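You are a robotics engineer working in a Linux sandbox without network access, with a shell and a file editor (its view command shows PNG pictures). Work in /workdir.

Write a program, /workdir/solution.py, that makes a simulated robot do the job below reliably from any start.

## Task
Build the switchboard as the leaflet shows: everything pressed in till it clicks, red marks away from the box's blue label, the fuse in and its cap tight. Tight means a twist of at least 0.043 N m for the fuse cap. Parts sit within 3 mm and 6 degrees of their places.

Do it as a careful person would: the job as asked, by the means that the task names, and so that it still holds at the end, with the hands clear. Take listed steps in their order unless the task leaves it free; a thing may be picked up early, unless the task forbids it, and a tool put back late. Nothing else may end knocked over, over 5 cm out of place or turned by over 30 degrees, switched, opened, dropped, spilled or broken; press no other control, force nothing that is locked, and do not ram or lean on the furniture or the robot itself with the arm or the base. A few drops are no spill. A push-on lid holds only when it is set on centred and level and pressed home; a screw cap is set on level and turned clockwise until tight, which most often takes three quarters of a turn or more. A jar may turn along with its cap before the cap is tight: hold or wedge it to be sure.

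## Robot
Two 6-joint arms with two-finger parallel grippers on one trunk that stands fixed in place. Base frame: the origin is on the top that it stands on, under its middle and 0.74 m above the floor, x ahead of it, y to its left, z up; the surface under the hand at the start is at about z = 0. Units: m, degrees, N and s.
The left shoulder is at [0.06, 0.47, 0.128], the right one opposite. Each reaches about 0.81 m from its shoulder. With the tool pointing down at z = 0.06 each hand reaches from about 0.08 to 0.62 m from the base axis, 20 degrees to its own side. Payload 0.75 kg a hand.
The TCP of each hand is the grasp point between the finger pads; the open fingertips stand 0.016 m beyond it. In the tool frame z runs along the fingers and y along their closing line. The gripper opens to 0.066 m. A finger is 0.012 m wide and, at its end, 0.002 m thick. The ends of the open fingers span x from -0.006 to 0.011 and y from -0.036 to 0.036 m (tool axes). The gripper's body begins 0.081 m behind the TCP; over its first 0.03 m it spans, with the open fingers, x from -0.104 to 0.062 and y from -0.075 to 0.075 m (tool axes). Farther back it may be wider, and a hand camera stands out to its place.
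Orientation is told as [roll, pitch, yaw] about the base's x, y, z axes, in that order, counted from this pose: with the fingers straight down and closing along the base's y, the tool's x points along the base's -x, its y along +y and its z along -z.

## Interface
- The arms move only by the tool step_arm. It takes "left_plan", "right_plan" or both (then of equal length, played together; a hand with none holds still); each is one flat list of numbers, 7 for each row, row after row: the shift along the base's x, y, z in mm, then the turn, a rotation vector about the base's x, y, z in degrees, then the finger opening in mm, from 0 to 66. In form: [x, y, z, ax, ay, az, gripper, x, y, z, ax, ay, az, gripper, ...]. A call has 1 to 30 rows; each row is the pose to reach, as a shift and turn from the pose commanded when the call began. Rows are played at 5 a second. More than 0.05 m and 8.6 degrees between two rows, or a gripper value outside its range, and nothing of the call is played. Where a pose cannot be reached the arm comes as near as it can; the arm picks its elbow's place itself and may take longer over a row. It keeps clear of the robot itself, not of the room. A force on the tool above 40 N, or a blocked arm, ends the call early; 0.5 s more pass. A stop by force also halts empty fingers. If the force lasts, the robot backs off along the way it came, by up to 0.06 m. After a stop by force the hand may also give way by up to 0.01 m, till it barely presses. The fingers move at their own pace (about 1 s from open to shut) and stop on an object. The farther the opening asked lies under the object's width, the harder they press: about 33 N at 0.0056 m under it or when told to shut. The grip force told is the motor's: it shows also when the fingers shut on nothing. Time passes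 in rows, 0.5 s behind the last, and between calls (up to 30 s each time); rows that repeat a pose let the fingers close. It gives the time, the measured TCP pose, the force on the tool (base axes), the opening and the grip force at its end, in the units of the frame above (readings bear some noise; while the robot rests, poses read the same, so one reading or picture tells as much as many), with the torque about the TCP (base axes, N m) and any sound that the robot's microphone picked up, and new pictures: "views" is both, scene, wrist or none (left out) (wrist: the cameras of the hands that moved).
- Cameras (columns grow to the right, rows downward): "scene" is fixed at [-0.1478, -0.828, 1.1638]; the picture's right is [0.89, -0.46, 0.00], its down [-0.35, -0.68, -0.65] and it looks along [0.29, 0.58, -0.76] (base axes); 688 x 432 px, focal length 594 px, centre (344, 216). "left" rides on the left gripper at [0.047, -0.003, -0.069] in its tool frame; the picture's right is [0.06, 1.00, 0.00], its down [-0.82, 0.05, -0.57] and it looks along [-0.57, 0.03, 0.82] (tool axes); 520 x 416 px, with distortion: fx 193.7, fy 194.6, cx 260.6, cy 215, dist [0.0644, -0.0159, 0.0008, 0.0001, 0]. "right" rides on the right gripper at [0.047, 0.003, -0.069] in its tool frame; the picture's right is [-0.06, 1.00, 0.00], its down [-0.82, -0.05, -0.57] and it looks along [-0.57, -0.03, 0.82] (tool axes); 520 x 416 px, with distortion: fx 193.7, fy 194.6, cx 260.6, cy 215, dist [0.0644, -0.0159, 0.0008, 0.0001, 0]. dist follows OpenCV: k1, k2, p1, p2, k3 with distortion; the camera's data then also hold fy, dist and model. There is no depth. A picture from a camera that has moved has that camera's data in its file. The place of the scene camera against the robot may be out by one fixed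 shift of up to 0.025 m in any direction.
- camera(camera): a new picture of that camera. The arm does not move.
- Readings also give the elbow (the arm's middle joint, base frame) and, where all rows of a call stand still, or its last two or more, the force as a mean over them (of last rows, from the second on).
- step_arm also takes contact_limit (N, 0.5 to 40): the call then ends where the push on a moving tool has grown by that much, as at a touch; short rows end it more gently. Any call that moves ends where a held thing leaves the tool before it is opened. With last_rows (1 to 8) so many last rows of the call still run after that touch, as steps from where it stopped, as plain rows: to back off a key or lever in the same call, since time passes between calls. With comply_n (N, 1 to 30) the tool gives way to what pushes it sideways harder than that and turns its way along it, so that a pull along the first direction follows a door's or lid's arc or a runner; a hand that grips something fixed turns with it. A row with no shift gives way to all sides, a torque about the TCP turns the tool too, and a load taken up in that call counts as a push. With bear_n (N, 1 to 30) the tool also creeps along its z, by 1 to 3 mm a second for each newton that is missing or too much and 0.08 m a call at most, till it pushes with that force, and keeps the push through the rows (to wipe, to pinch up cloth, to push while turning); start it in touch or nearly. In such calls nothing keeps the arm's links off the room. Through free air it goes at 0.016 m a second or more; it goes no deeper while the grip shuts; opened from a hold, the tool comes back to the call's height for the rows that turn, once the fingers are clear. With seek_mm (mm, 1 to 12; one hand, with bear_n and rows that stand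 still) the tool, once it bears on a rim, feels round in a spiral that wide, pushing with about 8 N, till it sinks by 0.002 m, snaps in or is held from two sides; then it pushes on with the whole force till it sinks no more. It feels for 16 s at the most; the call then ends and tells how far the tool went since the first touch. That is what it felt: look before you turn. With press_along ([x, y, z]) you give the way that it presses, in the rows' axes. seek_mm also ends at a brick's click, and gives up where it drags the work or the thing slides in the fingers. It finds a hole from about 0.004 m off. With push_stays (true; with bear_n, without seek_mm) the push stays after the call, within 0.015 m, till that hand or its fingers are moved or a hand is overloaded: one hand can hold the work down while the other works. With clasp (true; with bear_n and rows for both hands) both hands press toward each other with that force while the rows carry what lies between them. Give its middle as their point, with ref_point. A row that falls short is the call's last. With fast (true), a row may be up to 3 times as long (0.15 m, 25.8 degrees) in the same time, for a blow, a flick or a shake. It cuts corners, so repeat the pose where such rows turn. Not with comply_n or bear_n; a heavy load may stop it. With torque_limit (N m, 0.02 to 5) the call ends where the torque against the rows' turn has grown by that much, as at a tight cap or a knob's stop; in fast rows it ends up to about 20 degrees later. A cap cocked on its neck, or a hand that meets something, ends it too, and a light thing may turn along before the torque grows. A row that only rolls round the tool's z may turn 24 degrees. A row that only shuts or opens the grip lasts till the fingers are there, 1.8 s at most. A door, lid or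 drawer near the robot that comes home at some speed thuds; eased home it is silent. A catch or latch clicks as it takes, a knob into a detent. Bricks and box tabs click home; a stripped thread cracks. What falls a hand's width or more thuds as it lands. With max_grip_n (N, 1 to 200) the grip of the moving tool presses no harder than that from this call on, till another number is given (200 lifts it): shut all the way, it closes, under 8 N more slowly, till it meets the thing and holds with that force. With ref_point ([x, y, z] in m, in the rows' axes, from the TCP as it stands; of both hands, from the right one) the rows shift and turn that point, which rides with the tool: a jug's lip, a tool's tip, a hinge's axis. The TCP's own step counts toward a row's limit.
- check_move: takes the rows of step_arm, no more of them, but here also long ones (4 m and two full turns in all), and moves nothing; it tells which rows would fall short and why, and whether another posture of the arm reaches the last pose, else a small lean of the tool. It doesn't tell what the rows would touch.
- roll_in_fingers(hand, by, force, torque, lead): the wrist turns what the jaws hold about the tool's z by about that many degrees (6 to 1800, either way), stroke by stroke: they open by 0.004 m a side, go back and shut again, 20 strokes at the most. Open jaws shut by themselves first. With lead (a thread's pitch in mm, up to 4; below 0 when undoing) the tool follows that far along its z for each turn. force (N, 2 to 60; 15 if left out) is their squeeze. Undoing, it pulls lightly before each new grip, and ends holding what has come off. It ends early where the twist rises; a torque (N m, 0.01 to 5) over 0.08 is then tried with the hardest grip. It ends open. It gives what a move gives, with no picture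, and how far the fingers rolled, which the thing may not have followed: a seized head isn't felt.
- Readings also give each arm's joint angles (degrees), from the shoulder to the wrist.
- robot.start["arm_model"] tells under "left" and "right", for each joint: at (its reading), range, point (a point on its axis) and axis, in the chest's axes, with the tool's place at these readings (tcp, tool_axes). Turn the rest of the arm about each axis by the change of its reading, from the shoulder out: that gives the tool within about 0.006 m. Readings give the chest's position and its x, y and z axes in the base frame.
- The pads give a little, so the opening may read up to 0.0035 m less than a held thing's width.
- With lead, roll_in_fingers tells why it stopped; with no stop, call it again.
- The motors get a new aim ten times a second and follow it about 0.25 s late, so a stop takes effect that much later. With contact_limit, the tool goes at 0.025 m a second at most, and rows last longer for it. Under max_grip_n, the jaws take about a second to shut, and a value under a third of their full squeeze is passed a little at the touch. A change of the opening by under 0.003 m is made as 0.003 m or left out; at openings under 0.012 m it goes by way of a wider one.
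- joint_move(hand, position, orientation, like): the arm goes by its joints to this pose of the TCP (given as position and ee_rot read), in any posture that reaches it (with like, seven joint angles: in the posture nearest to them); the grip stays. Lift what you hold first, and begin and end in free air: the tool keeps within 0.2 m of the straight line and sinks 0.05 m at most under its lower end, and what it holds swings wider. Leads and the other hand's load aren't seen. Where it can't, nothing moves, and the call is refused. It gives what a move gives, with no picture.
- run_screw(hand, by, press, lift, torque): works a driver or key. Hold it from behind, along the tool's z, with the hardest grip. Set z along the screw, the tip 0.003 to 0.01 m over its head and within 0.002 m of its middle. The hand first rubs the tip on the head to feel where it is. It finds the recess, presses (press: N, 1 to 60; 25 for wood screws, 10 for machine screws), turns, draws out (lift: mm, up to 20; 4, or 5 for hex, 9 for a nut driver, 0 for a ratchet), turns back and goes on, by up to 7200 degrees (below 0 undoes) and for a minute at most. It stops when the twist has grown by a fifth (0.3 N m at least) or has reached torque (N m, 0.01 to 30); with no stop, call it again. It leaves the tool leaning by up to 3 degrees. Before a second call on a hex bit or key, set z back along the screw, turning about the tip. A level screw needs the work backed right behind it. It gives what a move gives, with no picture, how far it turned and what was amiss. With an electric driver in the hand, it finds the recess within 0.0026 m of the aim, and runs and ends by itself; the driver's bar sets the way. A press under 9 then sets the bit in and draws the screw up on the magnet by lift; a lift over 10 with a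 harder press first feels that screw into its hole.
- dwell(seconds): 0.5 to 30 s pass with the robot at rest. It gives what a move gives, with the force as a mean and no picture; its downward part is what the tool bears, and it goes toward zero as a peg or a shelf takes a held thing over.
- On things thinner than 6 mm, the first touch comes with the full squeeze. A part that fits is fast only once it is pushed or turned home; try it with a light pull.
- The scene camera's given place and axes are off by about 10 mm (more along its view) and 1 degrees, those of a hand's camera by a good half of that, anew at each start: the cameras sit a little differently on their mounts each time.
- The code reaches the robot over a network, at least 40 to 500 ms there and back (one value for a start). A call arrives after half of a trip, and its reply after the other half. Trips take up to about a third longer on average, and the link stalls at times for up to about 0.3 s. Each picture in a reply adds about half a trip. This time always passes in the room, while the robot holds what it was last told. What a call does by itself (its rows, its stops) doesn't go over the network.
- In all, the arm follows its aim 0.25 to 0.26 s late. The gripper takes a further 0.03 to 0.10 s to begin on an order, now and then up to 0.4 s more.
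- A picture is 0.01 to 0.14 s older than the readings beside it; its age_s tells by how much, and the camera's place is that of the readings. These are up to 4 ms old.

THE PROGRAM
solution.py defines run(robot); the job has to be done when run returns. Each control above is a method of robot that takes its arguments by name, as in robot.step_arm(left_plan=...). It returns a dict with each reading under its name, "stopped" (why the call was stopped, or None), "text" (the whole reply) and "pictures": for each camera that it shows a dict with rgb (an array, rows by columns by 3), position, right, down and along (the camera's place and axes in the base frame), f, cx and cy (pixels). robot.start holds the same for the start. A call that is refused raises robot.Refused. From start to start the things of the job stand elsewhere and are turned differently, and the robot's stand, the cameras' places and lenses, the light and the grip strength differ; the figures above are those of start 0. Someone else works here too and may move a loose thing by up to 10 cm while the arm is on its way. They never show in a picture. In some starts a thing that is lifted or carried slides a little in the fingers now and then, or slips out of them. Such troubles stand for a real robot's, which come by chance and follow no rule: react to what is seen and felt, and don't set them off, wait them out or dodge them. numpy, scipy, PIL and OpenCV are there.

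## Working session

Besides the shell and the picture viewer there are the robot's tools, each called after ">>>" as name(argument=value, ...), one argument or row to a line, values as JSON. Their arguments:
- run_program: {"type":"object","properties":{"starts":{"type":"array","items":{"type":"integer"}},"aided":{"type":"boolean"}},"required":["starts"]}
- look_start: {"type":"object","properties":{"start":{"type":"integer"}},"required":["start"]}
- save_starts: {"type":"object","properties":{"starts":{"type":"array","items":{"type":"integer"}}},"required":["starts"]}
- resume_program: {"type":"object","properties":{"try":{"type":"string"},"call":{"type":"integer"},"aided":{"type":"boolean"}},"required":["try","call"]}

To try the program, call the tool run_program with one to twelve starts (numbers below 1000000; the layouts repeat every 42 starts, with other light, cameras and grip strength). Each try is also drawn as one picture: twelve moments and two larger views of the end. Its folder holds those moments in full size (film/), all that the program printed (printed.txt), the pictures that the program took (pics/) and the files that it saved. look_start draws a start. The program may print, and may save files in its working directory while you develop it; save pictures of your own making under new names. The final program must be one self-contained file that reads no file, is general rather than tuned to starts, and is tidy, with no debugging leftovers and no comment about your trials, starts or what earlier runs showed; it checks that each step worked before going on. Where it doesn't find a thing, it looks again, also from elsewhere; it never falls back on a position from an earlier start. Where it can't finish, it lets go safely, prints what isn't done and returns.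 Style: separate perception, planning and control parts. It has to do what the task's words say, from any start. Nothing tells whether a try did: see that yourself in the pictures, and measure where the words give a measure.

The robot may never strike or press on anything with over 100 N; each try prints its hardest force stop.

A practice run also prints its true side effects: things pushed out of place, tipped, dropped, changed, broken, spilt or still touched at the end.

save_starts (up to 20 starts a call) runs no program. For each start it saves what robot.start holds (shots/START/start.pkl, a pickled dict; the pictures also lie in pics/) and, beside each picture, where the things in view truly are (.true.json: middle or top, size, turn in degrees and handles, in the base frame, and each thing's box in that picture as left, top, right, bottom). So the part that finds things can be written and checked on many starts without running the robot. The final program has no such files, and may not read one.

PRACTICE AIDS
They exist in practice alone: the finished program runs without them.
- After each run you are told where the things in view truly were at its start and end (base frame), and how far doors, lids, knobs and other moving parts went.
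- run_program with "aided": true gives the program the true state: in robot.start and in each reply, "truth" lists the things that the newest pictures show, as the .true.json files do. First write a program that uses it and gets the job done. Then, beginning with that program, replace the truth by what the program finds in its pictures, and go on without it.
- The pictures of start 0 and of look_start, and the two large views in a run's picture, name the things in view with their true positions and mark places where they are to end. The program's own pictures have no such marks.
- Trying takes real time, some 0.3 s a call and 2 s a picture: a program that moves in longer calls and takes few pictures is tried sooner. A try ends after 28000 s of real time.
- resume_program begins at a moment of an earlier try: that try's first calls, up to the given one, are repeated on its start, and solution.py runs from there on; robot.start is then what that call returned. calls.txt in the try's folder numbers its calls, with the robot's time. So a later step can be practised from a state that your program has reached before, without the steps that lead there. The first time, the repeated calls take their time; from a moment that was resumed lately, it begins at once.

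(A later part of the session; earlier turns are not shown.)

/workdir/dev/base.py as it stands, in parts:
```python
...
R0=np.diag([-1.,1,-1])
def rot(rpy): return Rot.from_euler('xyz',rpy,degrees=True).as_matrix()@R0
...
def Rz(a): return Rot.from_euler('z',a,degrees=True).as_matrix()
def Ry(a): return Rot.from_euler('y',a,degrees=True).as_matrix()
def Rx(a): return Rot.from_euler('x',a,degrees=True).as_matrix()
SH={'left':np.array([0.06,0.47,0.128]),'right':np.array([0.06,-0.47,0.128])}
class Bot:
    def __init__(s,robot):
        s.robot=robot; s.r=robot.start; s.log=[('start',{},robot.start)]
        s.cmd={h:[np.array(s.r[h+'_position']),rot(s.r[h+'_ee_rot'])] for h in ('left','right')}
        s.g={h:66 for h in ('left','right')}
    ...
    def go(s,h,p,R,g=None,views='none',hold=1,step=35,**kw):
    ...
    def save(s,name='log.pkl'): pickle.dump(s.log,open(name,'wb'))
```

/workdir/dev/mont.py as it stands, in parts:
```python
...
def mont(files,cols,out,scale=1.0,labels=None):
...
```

View /workdir/dev/m1.png

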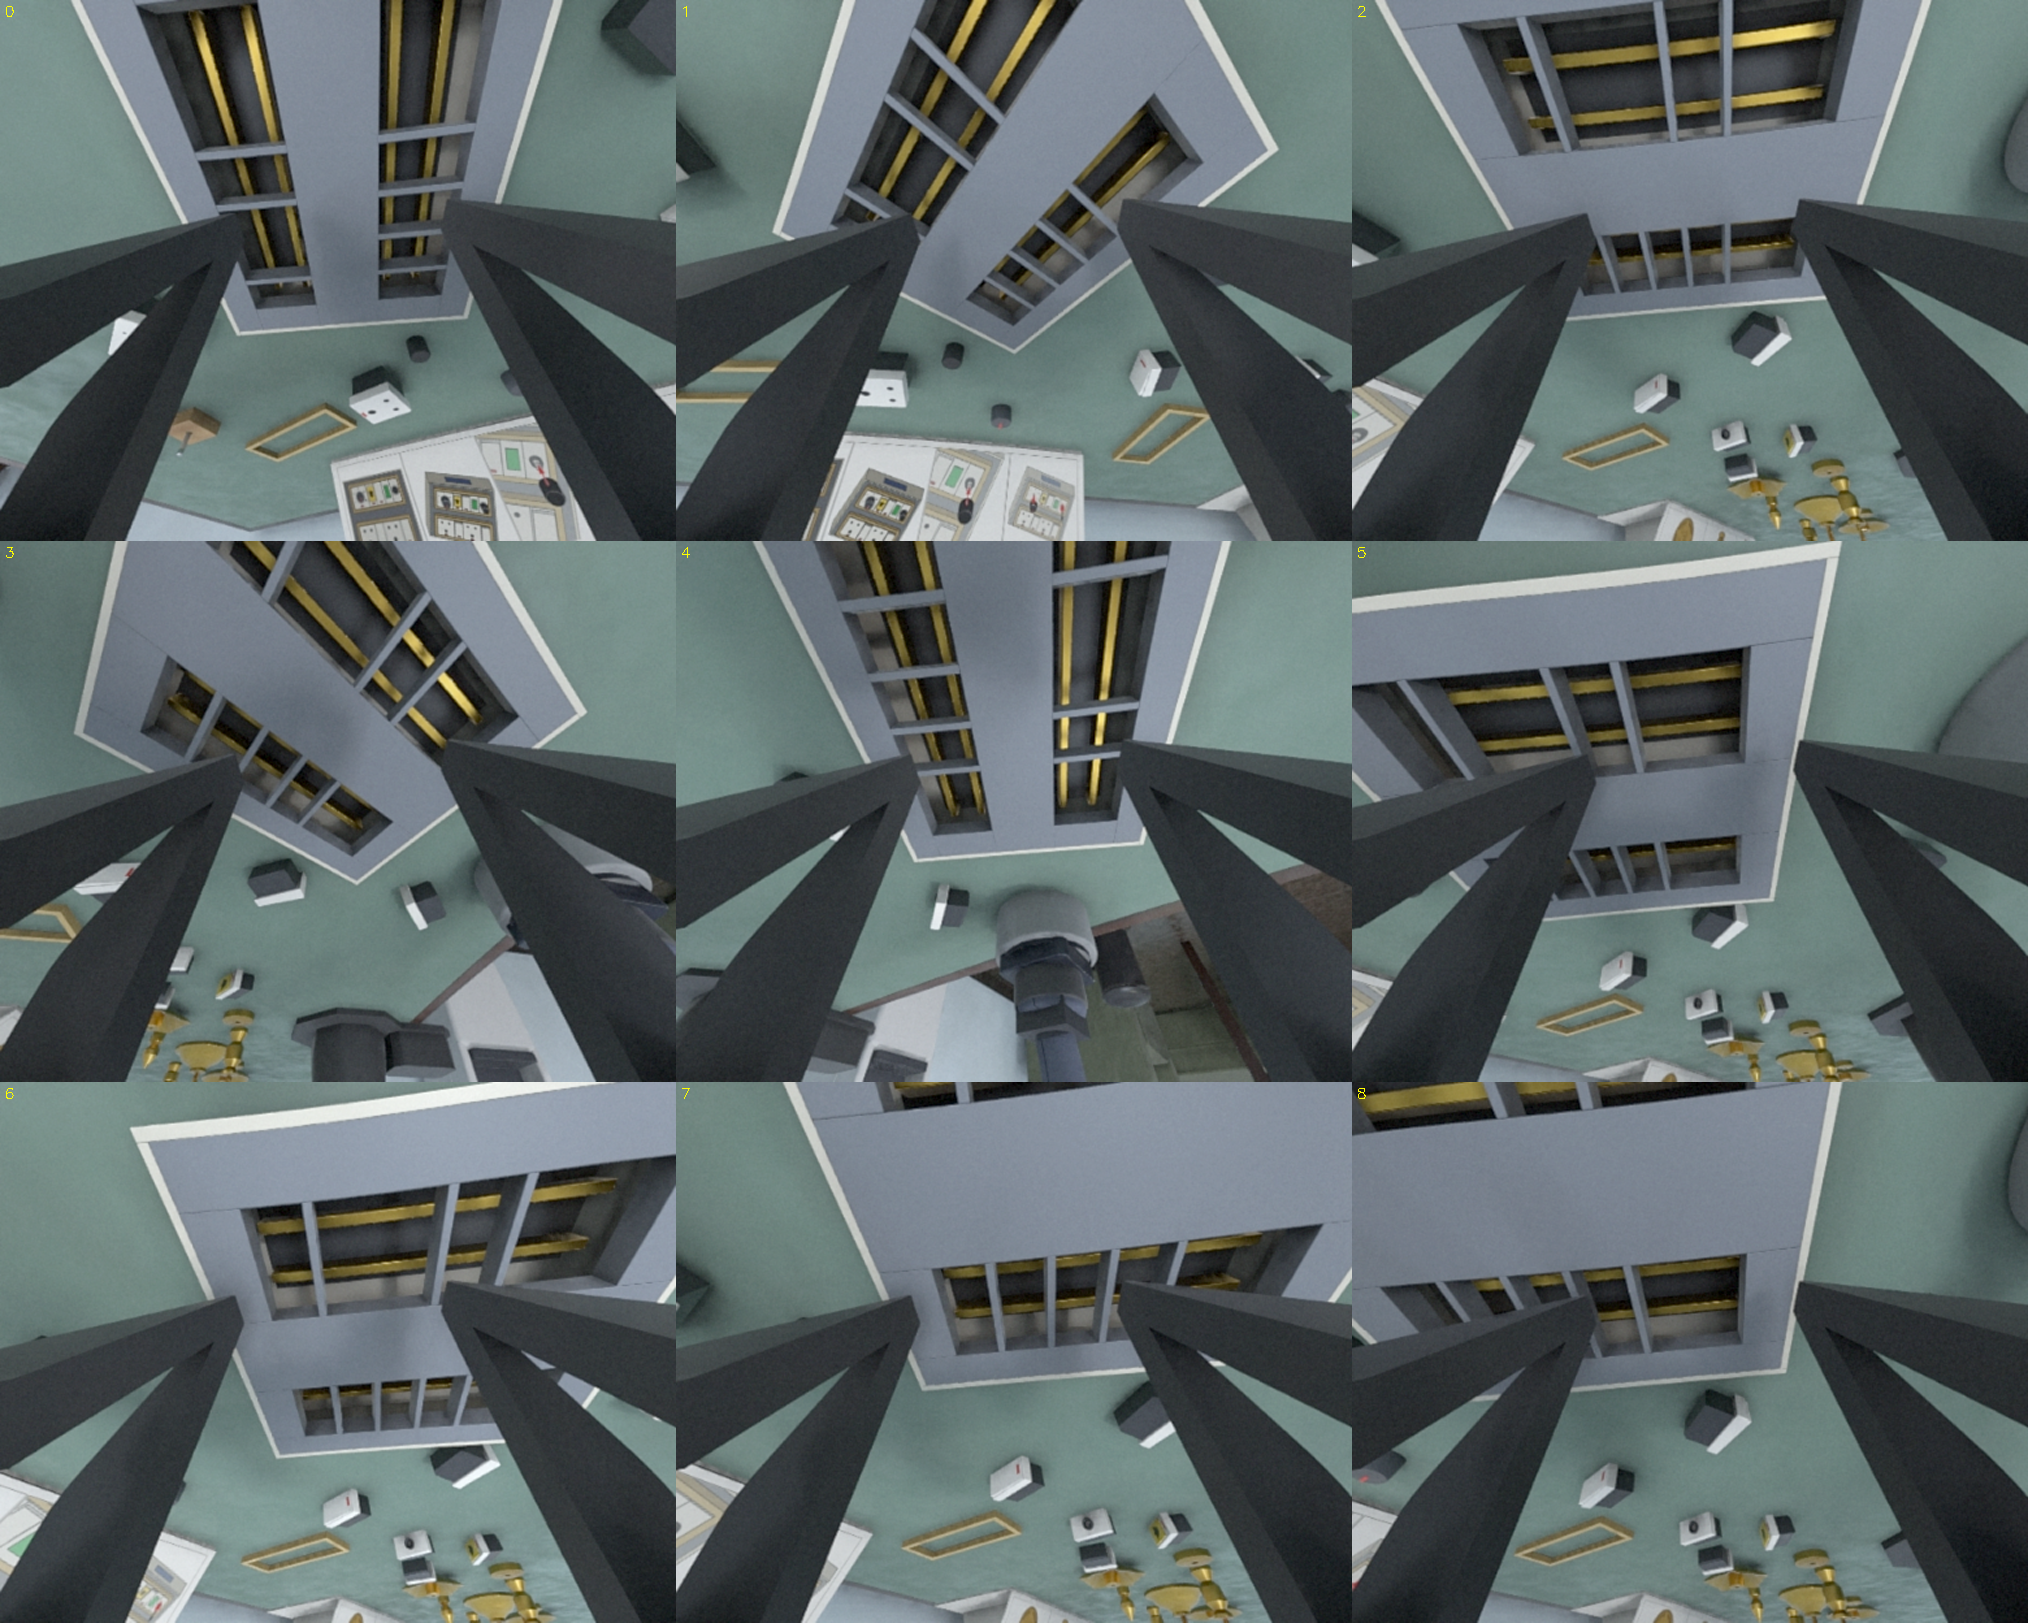

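View /workdir/dev/m2.png

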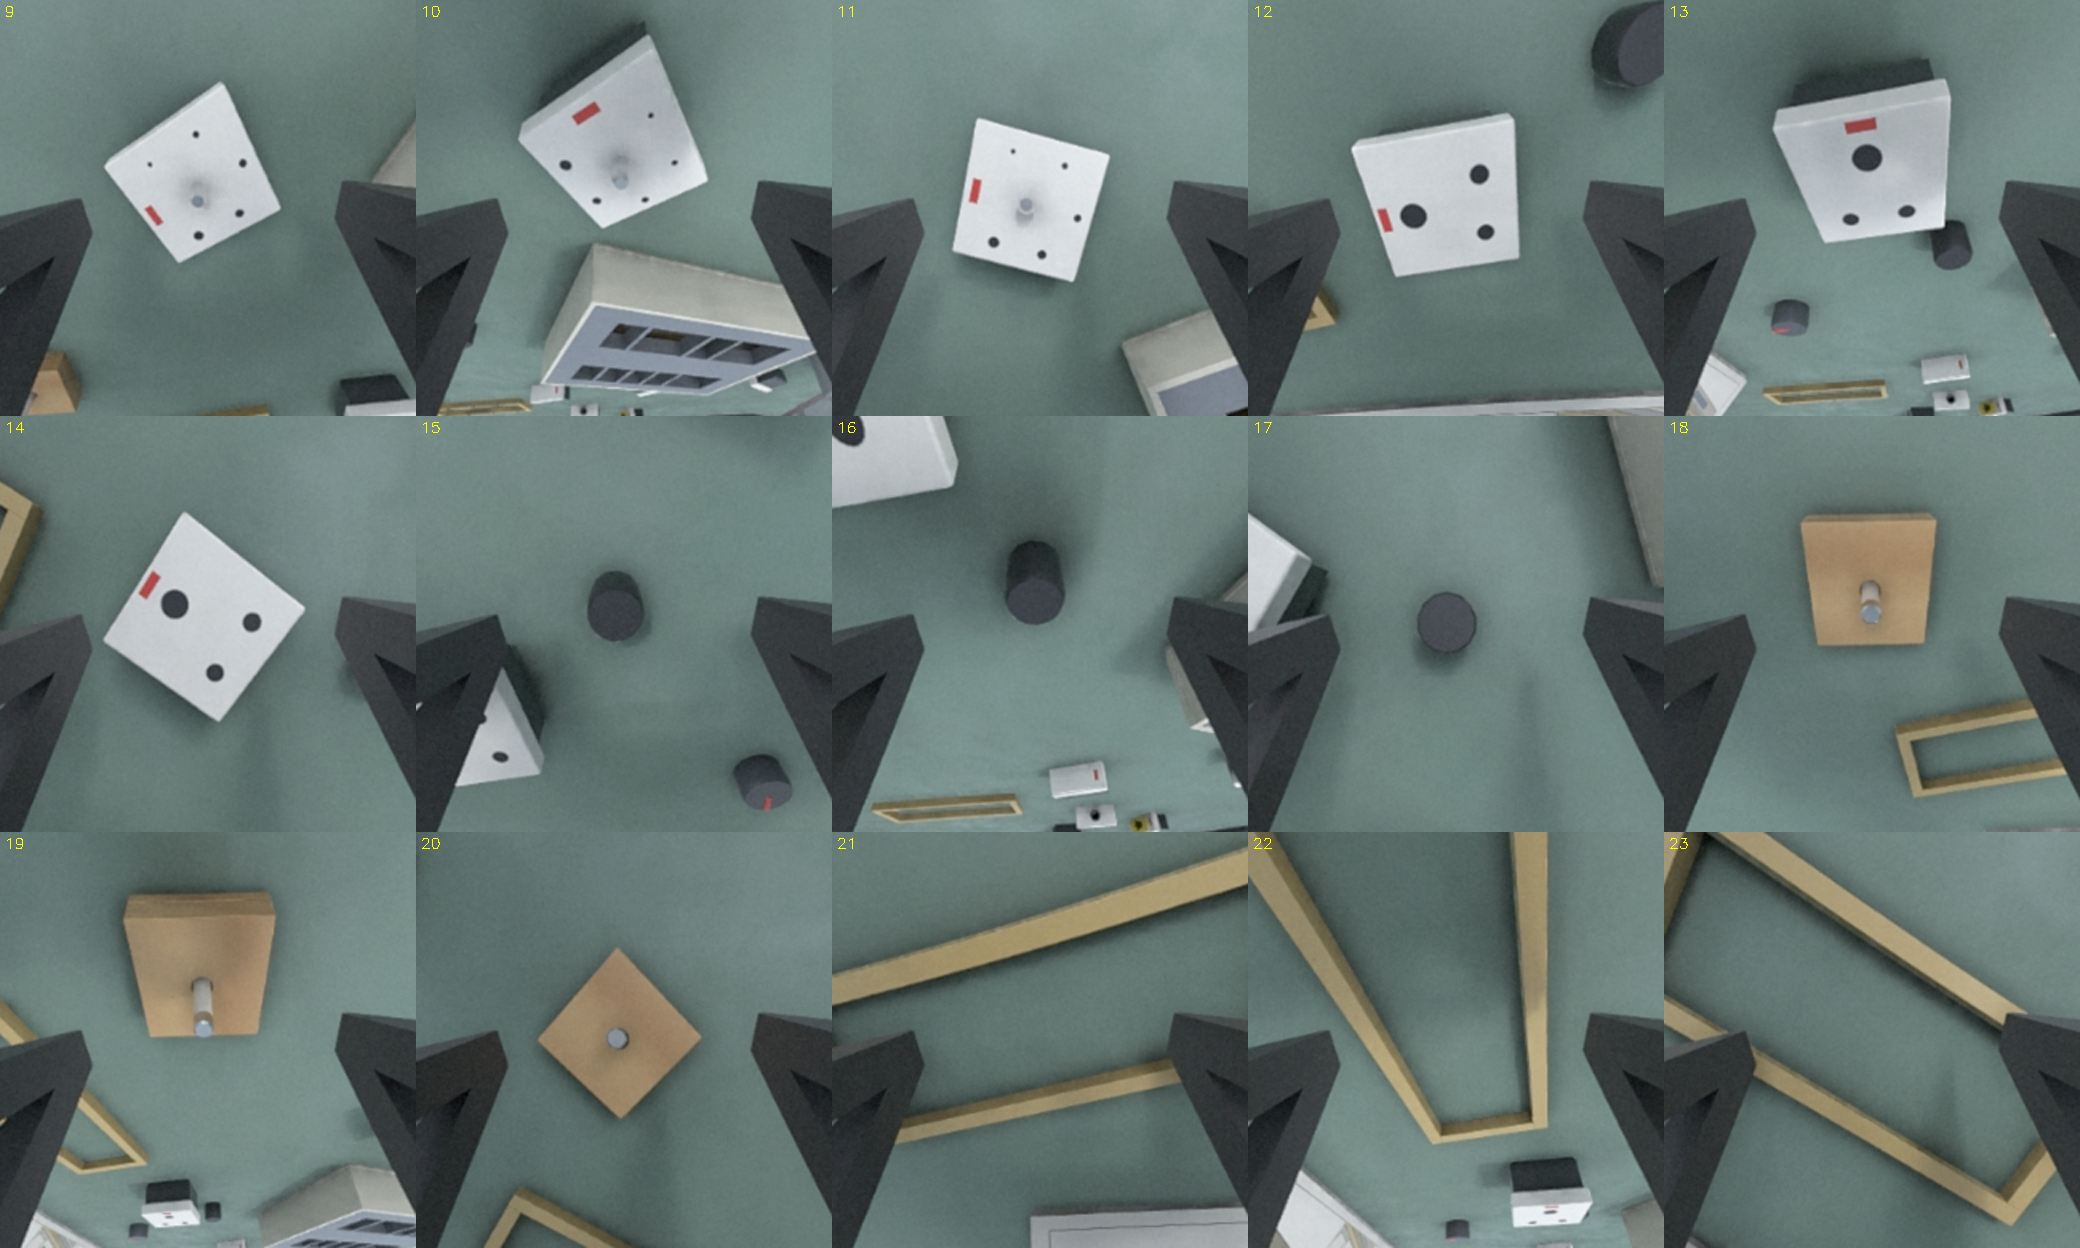

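View /workdir/dev/m3.png

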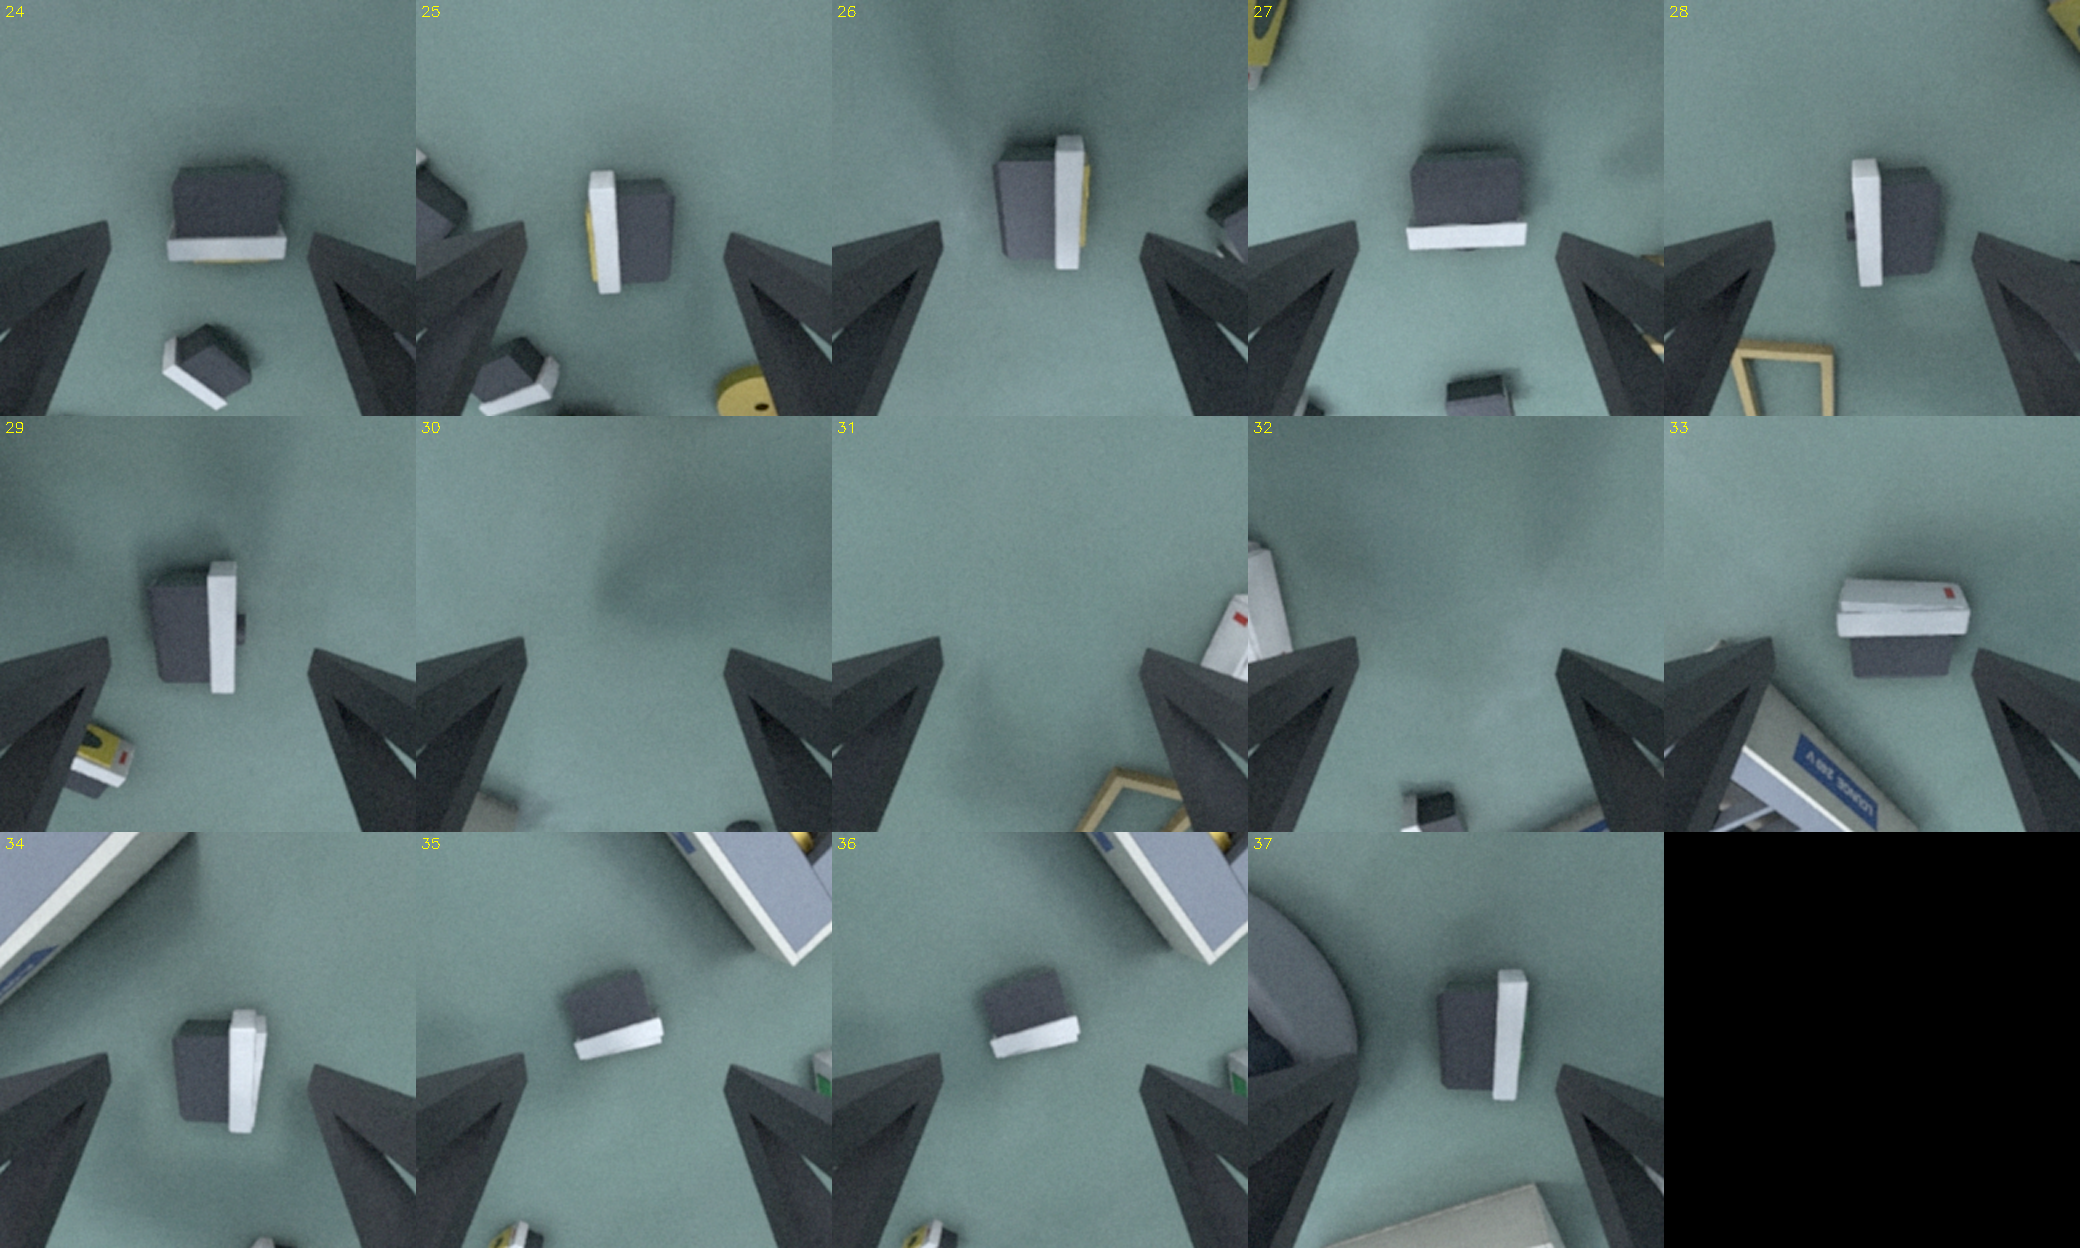

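```bash
cd /workdir/dev; cat > vis.py <<'E'
import numpy as np, cv2
from scipy.spatial import ConvexHull
from scipy.spatial.transform import Rotation as Rot

def rigid(R=None,p=(0,0,0)):
    T=np.eye(4)
    if R is not None: T[:3,:3]=R
    T[:3,3]=p
    return T
def inv(T): return rigid(T[:3,:3].T,-T[:3,:3].T@T[:3,3])
def apply(T,P): return np.asarray(P)@T[:3,:3].T+T[:3,3]
def turn(v): return cv2.Rodrigues(np.asarray(v,float))[0]
def rotvec(R): return Rot.from_matrix(R).as_rotvec()
def twist(d): return rigid(turn(d[3:]),d[:3])
def untwist(T): return np.r_[T[:3,3],rotvec(T[:3,:3])]
def planar(x,y,yaw,z=0): return rigid(turn([0,0,yaw]),(x,y,z))

class View:
    def __init__(s,pic):
        s.rgb=pic['rgb']; s.img=s.rgb.astype(np.float32)
        s.f=np.array([pic['f'],pic.get('fy',pic['f'])]); s.c=np.array([pic['cx'],pic['cy']])
        s.k=np.array(pic.get('dist',np.zeros(5)),float)
        U,_,V=np.linalg.svd(np.array([pic['right'],pic['down'],pic['along']]).T)
        s.T=rigid(U@V,np.array(pic['position'])*1000)
    def project(s,P):
        z=np.maximum(P[...,2],1e-3); x=P[...,0]/z; y=P[...,1]/z
        r2=np.minimum(x*x+y*y,3.5); k=s.k; g=1+r2*(k[0]+r2*k[1])
        return np.stack([x*g+2*k[2]*x*y+k[3]*(r2+2*x*x),y*g+k[2]*(r2+2*y*y)+2*k[3]*x*y],-1)*s.f+s.c
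    def rays(s,uv):
        q=(np.asarray(uv,float)-s.c)/s.f; p=q.copy(); k=s.k
        for _ in range(8):
            x,y=p[...,0],p[...,1]; r2=np.minimum(x*x+y*y,3.5); g=1+r2*(k[0]+r2*k[1])
            p=(q-np.stack([2*k[2]*x*y+k[3]*(r2+2*x*x),k[2]*(r2+2*y*y)+2*k[3]*x*y],-1))/g[...,None]
        return np.concatenate([p,np.ones(p.shape[:-1]+(1,))],-1)
    def sample(s,uv,img=None):
        img=s.img if img is None else img
        uv=np.asarray(uv,np.float32); sh=uv.shape[:-1]
        m=uv.reshape(sh[0],-1,2)
        return cv2.remap(img,m,None,cv2.INTER_LINEAR,borderMode=cv2.BORDER_REPLICATE).reshape(sh+img.shape[2:])

def block(x0,x1,y0,y1,z0,z1): return np.array([(x,y,z) for x in (x0,x1) for y in (y0,y1) for z in (z0,z1)],float)
def rod(r,z0,z1,x=0,y=0,n=16):
    a=np.arange(n)*2*np.pi/n
    return np.array([(x+r*np.cos(t),y+r*np.sin(t),z) for z in (z0,z1) for t in a])

class Model:
    """convex solids [(points, colour)]"""
    def __init__(s,solids,spacing=2.5):
        s.solids=solids; planes=[]; s.first=[]; s.colour=np.array([c for _,c in solids],float)
        S=[]; s.edges=[]; off=0
        for k,(pts,_) in enumerate(solids):
            hull=ConvexHull(pts); eq=hull.equations
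            _,i0,lab=np.unique(np.round(eq,4)+0.0,axis=0,return_index=True,return_inverse=True)
            s.first.append(sum(map(len,planes))); planes.append(eq[i0])
            for f,tri in enumerate(hull.simplices):
                for j,g in enumerate(hull.neighbors[f]):
                    if g>f and lab[f]!=lab[g]:
                        a,b=np.delete(tri,j); L=np.linalg.norm(pts[b]-pts[a]); n=max(1,int(round(L/spacing)))
                        s.edges.append((off+a,off+b))
                        for t in (np.arange(n)+.5)/n: S.append((off+a,off+b,t,L/n,*eq[f,:3],*eq[g,:3]))
            off+=len(pts)
        s.planes=np.concatenate(planes); s.first=np.array(s.first); S=np.array(S)
        s.verts=np.concatenate([p for p,_ in solids])
        s.ia,s.ib,s.t,s.len=S[:,0].astype(int),S[:,1].astype(int),S[:,2],S[:,3]
        s.n1,s.n2=S[:,4:7],S[:,7:10]
        s.pts=s.points(s.verts); s.tan=s.verts[s.ib]-s.verts[s.ia]; s.tan/=np.linalg.norm(s.tan,axis=1)[:,None]
        s.owner=np.repeat(np.arange(len(solids)),np.diff(np.r_[s.first,len(s.planes)]))
    def points(s,V): return V[s.ia]*(1-s.t[:,None])+V[s.ib]*s.t[:,None]
    def cast(s,o,D):
        den=(s.planes[:,:3]@D.T).astype(np.float32); num=-(s.planes[:,:3]@o+s.planes[:,3]).astype(np.float32)
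        den[den==0]=1e-9
        t=num[:,None]/den
        ent=np.where(den<0,t,-np.inf)
        tin=np.maximum.reduceat(ent,s.first,0); tout=np.minimum.reduceat(np.where(den>0,t,np.inf),s.first,0)
        tin[(tin>tout)|(tin<0)]=np.inf
        k=tin.argmin(0); depth=tin[k,np.arange(len(D))]
        face=np.where(s.owner[:,None]==k,ent,-np.inf).argmax(0)
        return depth,k,s.planes[face,:3]

TABLE=np.array([85,112,106.])
def shade(scene,Tc,rays):
    """scene: [(model,T world)], Tc camera in world -> depth, colour, item"""
    D=rays@Tc[:3,:3].T
    depth=np.full(len(D),np.inf); col=np.tile(TABLE,(len(D),1)); item=np.full(len(D),-1)
    for i,(m,T) in enumerate(scene):
        d,k,n=m.cast(apply(inv(T),Tc[:3,3]),D@T[:3,:3])
        w=d<depth; depth[w]=d[w]; item[w]=i
        col[w]=m.colour[k[w]]*(0.68+0.32*(n[w]@T[2,:3]))[:,None]
    return depth,col,item

def outline(view,Tc,m,T,others=(),mask=None,minc=25):
    """visible, contrasted edge samples: index, expected colour step along normal"""
    M=inv(Tc)@T; o=inv(M)[:3,3]; v=o-m.pts
    i=np.flatnonzero(((v*m.n1).sum(1)>0)|((v*m.n2).sum(1)>0))
    P=apply(M,m.pts[i]); uv=view.project(P); h,w=view.img.shape[:2]
    ok=(P[:,2]>10)&(uv[:,0]>3)&(uv[:,0]<w-4)&(uv[:,1]>3)&(uv[:,1]<h-4)
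    if mask is not None: ok[ok]=~mask[np.rint(uv[ok,1]).astype(int),np.rint(uv[ok,0]).astype(int)]
    i,P,uv=i[ok],P[ok],uv[ok]
    if not len(i): return i,np.zeros((0,3))
    n=normals(view,M,m,i)[1]
    r=P/P[:,2:]; e=np.c_[n/view.f,np.zeros(len(n))]
    d,c,_=shade([(m,T),*others],Tc,np.concatenate([r+0.15*e,r-0.15*e,r+1.2*e,r-1.2*e]))
    d=d.reshape(4,-1); c=c.reshape(4,-1,3); dc=c[0]-c[1]
    ok=(np.abs(d[:2]-P[:,2]).min(0)<1.0)&(d[:2].min(0)>P[:,2]-1.5)&(np.linalg.norm(dc,axis=1)>minc)
    ok&=np.linalg.norm(c[2]-c[3]-dc,axis=1)<0.5*np.linalg.norm(dc,axis=1)
    return i[ok],dc[ok]
def normals(view,M,m,i):
    P=apply(M,m.pts[i]); uv=view.project(P)
    t=view.project(P+0.1*m.tan[i]@M[:3,:3].T)-uv
    t/=np.linalg.norm(t,axis=1)[:,None]+1e-12
    return uv,np.c_[-t[:,1],t[:,0]]
def profiles(view,uv,n,dc,R):
    s=np.arange(-R-1,R+1.01,0.5); t=np.c_[n[:,1],-n[:,0]]
    q=uv[:,None]+s[None,:,None]*n[:,None]
    I=sum(view.sample(q+a*t[:,None]) for a in (-1,0,1))/3
    g=I[:,4:]-I[:,:-4]
    return s[2:-2],np.einsum('ijk,ik->ij',g,dc)/(dc*dc).sum(1)[:,None]
def peaks(s,g,centre,sigma):
    w=g*np.exp(-0.5*((s[None]-np.reshape(centre,(-1,1)))/sigma)**2)
    top=np.zeros(g.shape,bool); top[:,1:-1]=(g[:,1:-1]>=g[:,:-2])&(g[:,1:-1]>g[:,2:])
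    w=np.where(top,w,0); j=np.clip(w.argmax(1),1,len(s)-2); k=np.arange(len(g))
    a,b,c=g[k,j-1],g[k,j],g[k,j+1]
    return s[j]+0.25*np.clip((a-c)/np.minimum(a-2*b+c,-1e-6),-1,1),np.where(w[k,j]>0,b,0)
def draw(view,Tc,m,T,others=(),mask=None,img=None,scale=3,colour=(0,255,255),minc=25):
    if img is None: img=cv2.resize((255*(view.rgb[:,:,::-1]/255.)**0.7).astype(np.uint8),None,fx=scale,fy=scale,interpolation=cv2.INTER_CUBIC)
    i,dc=outline(view,Tc,m,T,others,mask,minc)
    for p in view.project(apply(inv(Tc)@T,m.pts[i])): cv2.circle(img,tuple(int(x) for x in ((p+.5)*scale-.5)*8),8,colour,-1,cv2.LINE_AA,3)
    return img
def jac(view,M,P,n):
    """normal displacement per twist of the model (in its own frame)"""
    uv=view.project(apply(M,P)); J=np.empty((len(P),6))
    for k in range(6):
        d=np.zeros(6); d[k]=1e-3 if k<3 else 1e-5
        J[:,k]=((view.project(apply(M@twist(d),P))-uv)*n).sum(1)/d[k]
    return J
def fit(view,Tc,m,T,sig,others=(),mask=None,R=14,nrand=4000,rng=np.random.default_rng(0)):
    """pose with prior sig (6) about T"""
    T0=T; sig=np.array(sig,float)
    for stage,RR in enumerate((R,R/2,3,2)):
        i,dc=outline(view,Tc,m,T,others,mask)
        if len(i)<8: return T,0,0
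        M=inv(Tc)@T; uv,n=normals(view,M,m,i); J=jac(view,M,m.pts[i],n)
        s,g=profiles(view,uv,n,dc,max(int(RR),3)); d=np.zeros(6)
        if stage<2:
            G=cv2.GaussianBlur(np.clip(g,-.1,.5).astype(np.float32),(0,0),RR/4,sigmaY=0.01)
            C=rng.normal(size=(nrand,6))*sig*(1,.4)[stage]; C[0]=0
            sub=rng.permutation(len(i))[:250]
            j=np.clip(np.rint((J[sub]@C.T-s[0])*2).astype(int),0,len(s)-1); G[:,0]=G[:,-1]=0
            d=C[G[sub[:,None],j].sum(0).argmax()]
        e0=untwist(inv(T0)@T)
        for sg in ((4,3,2,1.5) if stage<2 else (1.5,1,1)):
            o,a=peaks(s,g,J@d,sg); r=o-J@d
            w=np.clip(a/.25,0,1)**2/(1+(r/(sg*.5))**2)**2/0.5**2
            H=J.T@(J*w[:,None])+np.diag(1/sig**2)
            d=np.linalg.solve(H,J.T@(w*o)-e0/sig**2)
        T=T@twist(d)
    r=o-J@d
    return T,np.mean((a>.12)&(np.abs(r)<.8)),len(i)
def finger_mask(view):
    dark=(view.img.max(2)<62).astype(np.uint8)
    dark=cv2.morphologyEx(dark,cv2.MORPH_CLOSE,np.ones((3,3),np.uint8))
    n,lab=cv2.connectedComponents(dark); keep=np.unique(np.r_[lab[220:,0],lab[220:,-1],lab[-1]]); keep=keep[keep>0]
    M=np.isin(lab,keep); M[:145]=0
    return cv2.dilate(M.astype(np.uint8),np.ones((7,7),np.uint8))>0
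E
cat > t1.py <<'E'
from vis import *; from mont import mont
import pickle
from scipy.optimize import least_squares
L=pickle.load(open('../runs/006_start2/log.pkl','rb'))
V=[View(p) for n,k,r in L[1:] for c,p in r.get('pictures',{}).items()]
for k,pts in ((2,[(260,140),(260,30),(100,200),(40,100),(80,80),(30,10)]),(7,[(260,100),(100,100),(400,350)]),(9,[(260,170),(260,50)])):
    print([V[k].rgb[y,x].tolist() for x,y in pts])
CREAM=(205,208,200);PLATE=(112,122,146);DARK=(25,25,28)
def box(q):
    X,Y,rim,pitch,yc,hy,div,th,zp=q
    S=[(block(-X,X,-Y,-Y+rim,0,40),CREAM),(block(-X,X,Y-rim,Y,0,40),CREAM),(block(-X,-X+rim,-Y+rim,Y-rim,0,40),CREAM),(block(X-rim,X,-Y+rim,Y-rim,0,40),CREAM)]
    x,y=X-rim,Y-rim; z0=40-th
    S+=[(block(-x,x,a,b,z0,zp),PLATE) for a,b in ((-y,-yc-hy),(-yc+hy,yc-hy),(yc+hy,y))]
    for c,cuts in ((yc,(-2,0,1)),(-yc,(-2,-1,0,1))):
        S+=[(block(a,b,c-hy,c+hy,z0,zp),PLATE) for a,b in [(-x,-3*pitch+div),(3*pitch-div,x)]+[(k*pitch-div,k*pitch+div) for k in cuts]]
    S.append((block(-x,x,-y,y,1,15),DARK))
    return S
q=np.array([88,78,3,22.5,36,18.5,1.8,10,40.])
Tb=planar(209,-96,np.radians(153))
m=Model(box(q))
ims=[];Ts=[]
for v in V[:9]:
    mk=finger_mask(v)
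    T=Tb
    for _ in range(3): T,sc,n=fit(v,v.T,m,T,[5,5,5,.03,.03,.04],mask=mk,R=24); 
    print(np.round(untwist(inv(Tb)@T)*[1,1,1,57.3,57.3,57.3],1),sc,n); Ts.append(T)
    ims.append(draw(v,v.T,m,T,mask=mk,scale=2))
mont([ims[i][:560] for i in (0,2,5,6,7,8)],2,'m1.png')
E
time python3 t1.py
```

```text
[[90, 99, 113], [50, 39, 12], [19, 23, 23], [75, 98, 92], [90, 101, 115], [131, 139, 141]]
[[98, 109, 124], [79, 102, 97], [83, 106, 104]]
[[150, 157, 162], [82, 104, 100]]
[ 7.7  3.4  3.7  1.3 -0.2  1.7] 0.7293333333333333 750
[ 4.8 12.8  3.7  1.9  0.1  1.8] 0.7577777777777778 900
[-3.9 18.7  4.8  1.1  0.7  1.8] 0.6866902237926973 849
[  2.    3.7 -11.9  -1.3   4.9  -1.1] 0.3316481294236603 989
[ -4.2  -3.1 -11.8   1.7   0.9   1.9] 0.4636363636363636 880
[ 1.5 -1.5 -9.9  2.2  0.8  1.8] 0.5324532453245324 909
[-1.9  1.1  2.5  2.1  0.5  1.8] 0.3877551020408163 980
[-4.  16.9  4.8  3.6  1.3  1. ] 0.6051080550098232 509
[-5.8 16.6  6.   1.3  1.2  1.5] 0.6474820143884892 417
real	0m3.106s
user	0m5.129s
sys	0m0.418s
```

View /workdir/dev/m1.png

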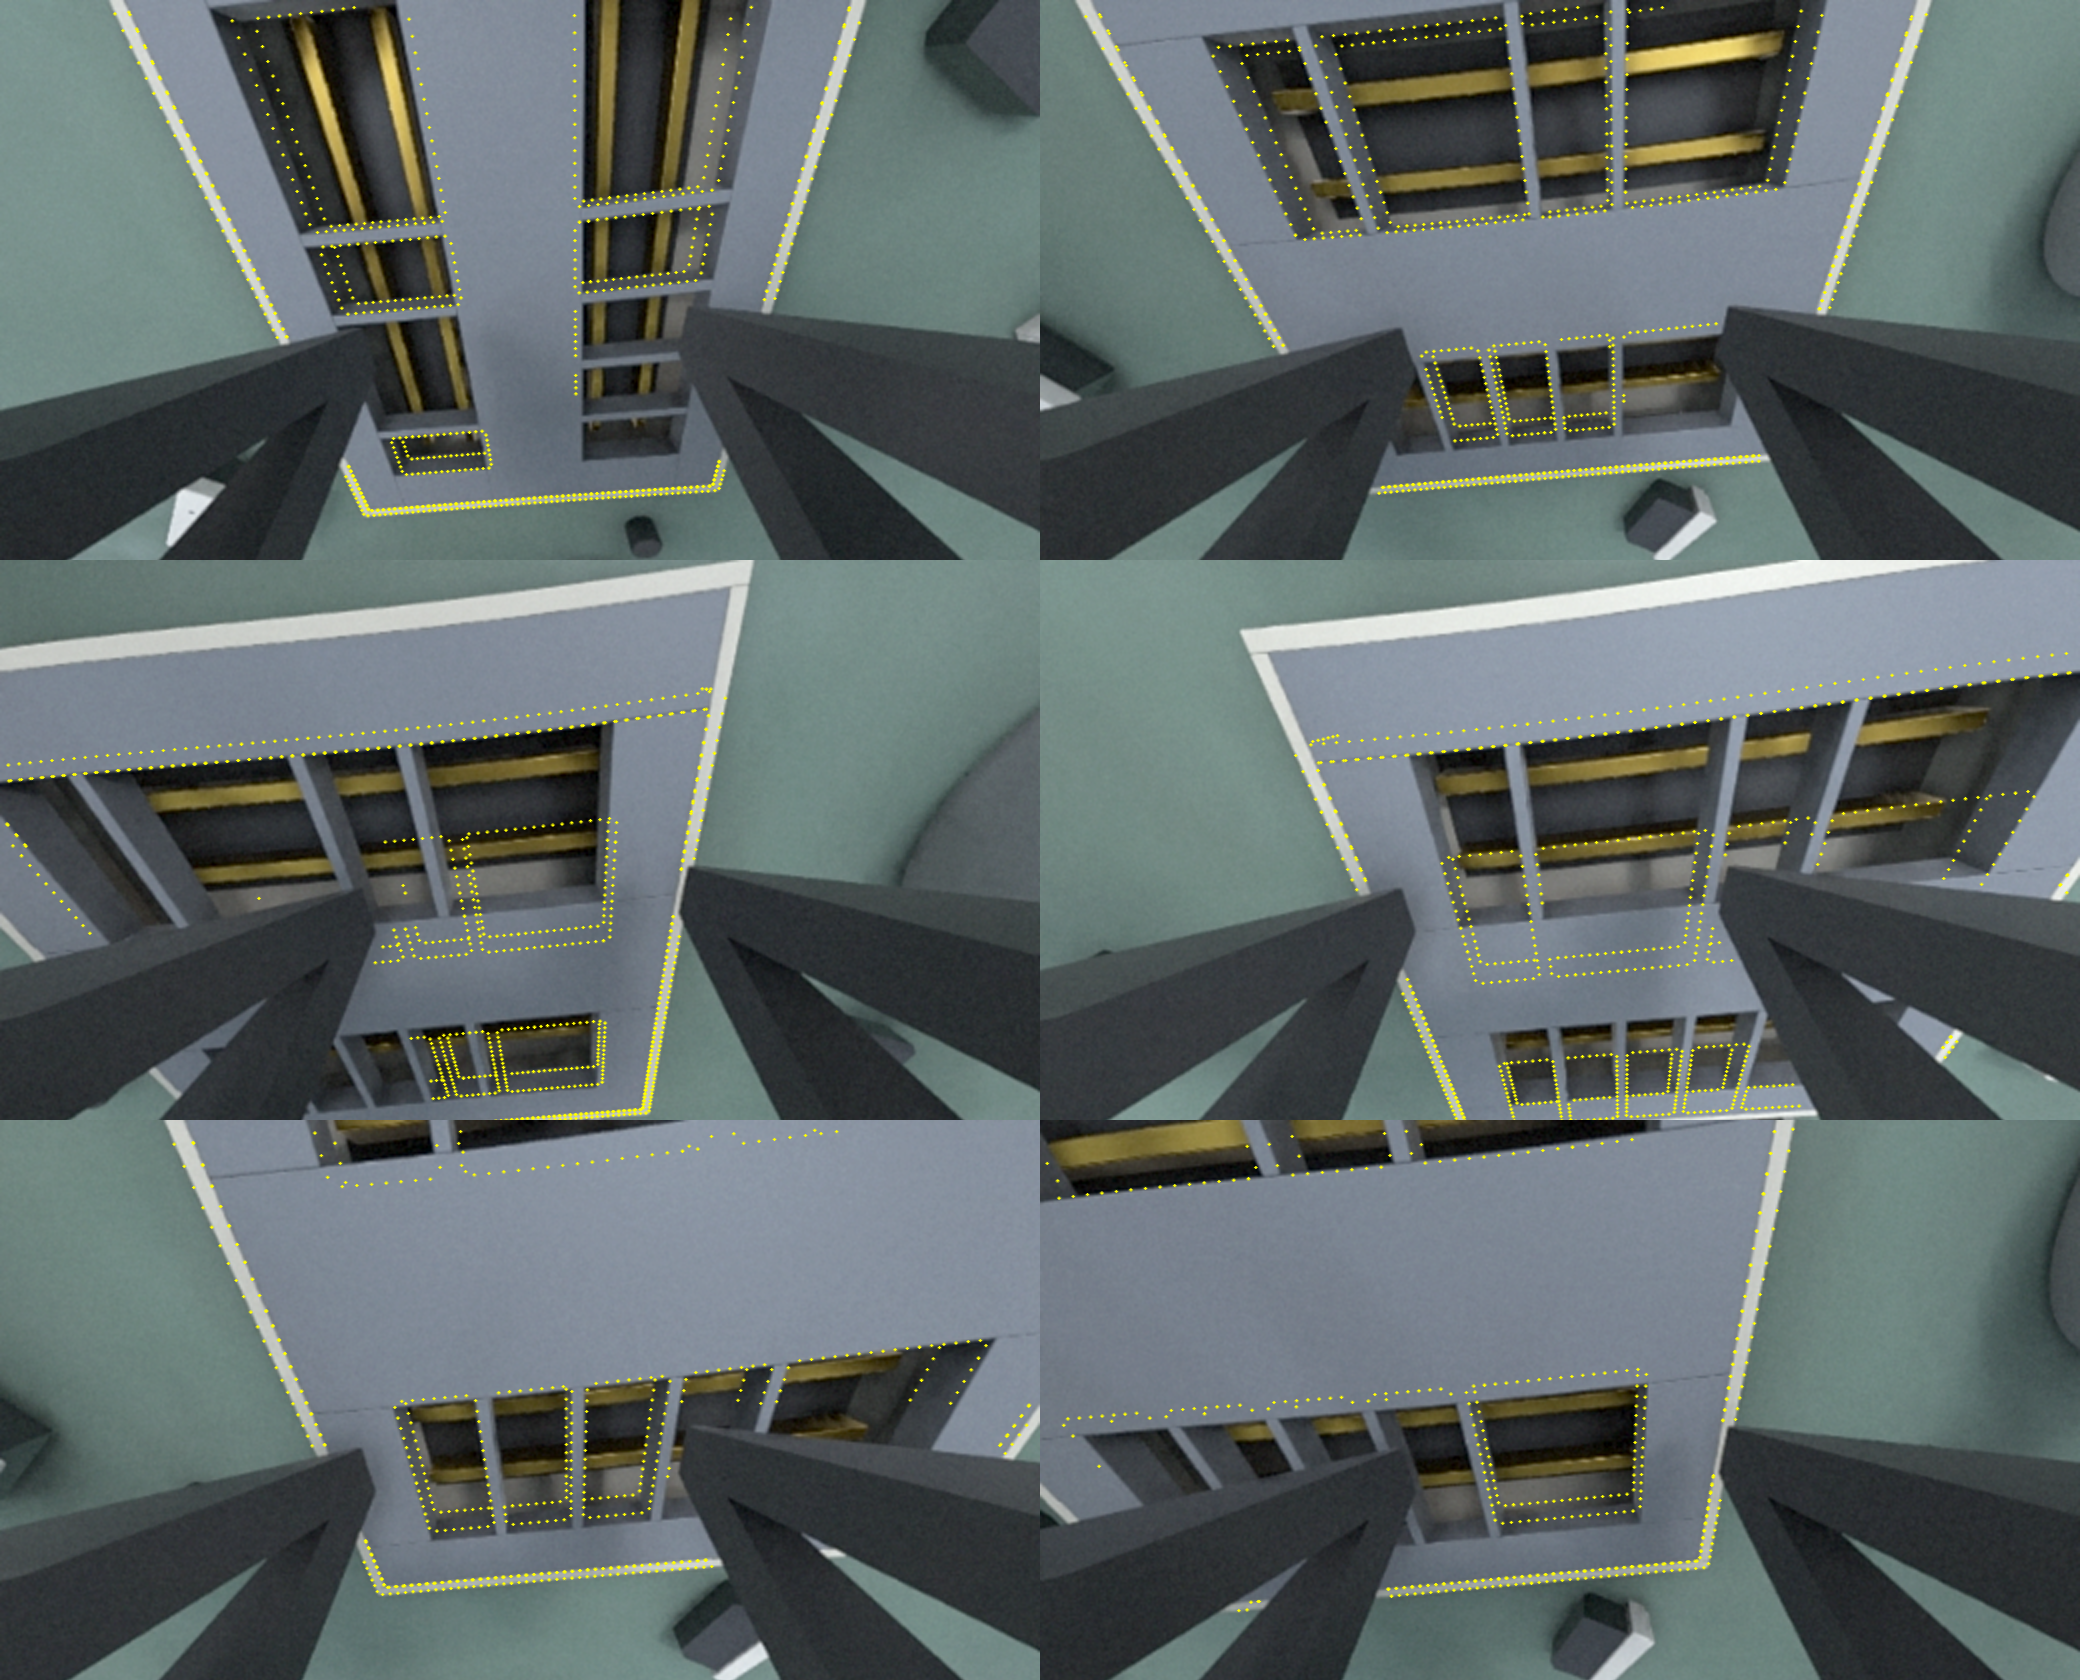

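```bash
cd /workdir; cat > solution.py <<'E'
import sys; sys.path.insert(0,'/workdir/dev')
from base import *
def run(robot):
    b=Bot(robot); t0=time.time()
    T={}
    for t in robot.start['truth']: T.setdefault(t['name'],[]).append(t)
    c0=np.array(T['switchboard box'][0]['centre']); c0[2]=0.04
    rng=np.random.default_rng(0)
    side={'left':1,'right':-1}
    for h in side: b.go(h,[0.3,0.42*side[h],0.2],rot([0,0,0]),hold=0)
    for h in side:
        for g in (66,44,22,0,66):
            b.go(h,[0.3,0.42*side[h],0.2],rot([0,-30,0]),g=g,hold=6,views='wrist')
        b.go(h,[0.3,0.42*side[h],0.2],rot([0,0,0]),hold=0)
    for h in side:
        d=c0-SH[h]; az=np.degrees(np.arctan2(d[1],d[0])); r=np.hypot(*d[:2]); u=np.r_[d[:2]/r,0]
        for k,(yaw,tx,ty,z,back) in enumerate([(0,0,0,.06,0),(0,0,0,.14,0),(0,0,0,.14,.1),(0,0,0,.14,.2),(0,0,0,.06,.05),(50,0,0,.06,.03),(100,0,0,.06,.03),(150,0,0,.06,.03),(100,0,0,.06,.03),(0,0,0,.06,.03),(-50,0,0,.06,.03),(-100,0,0,.06,.03),(-150,0,0,.06,.03),
              (-90,0,-30,.08,.03),(0,0,-30,.08,.03),(0,30,0,.08,.06),(0,-30,0,.08,.06),(0,0,15,.08,.12),(0,0,0,.06,0),(0,0,0,.035,0)]):
            R=Rz(az)@Rx(tx)@Ry(ty)@Rz(yaw)@R0
            p=c0+[0,0,z]-u*(back+max(0,r-0.55))
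            b.go(h,p,R,views='wrist',hold=2)
        b.go(h,[0.3,0.42*side[h],0.2],rot([0,0,0]),hold=0)
    b.save()
E
```

```text
(no output)
```

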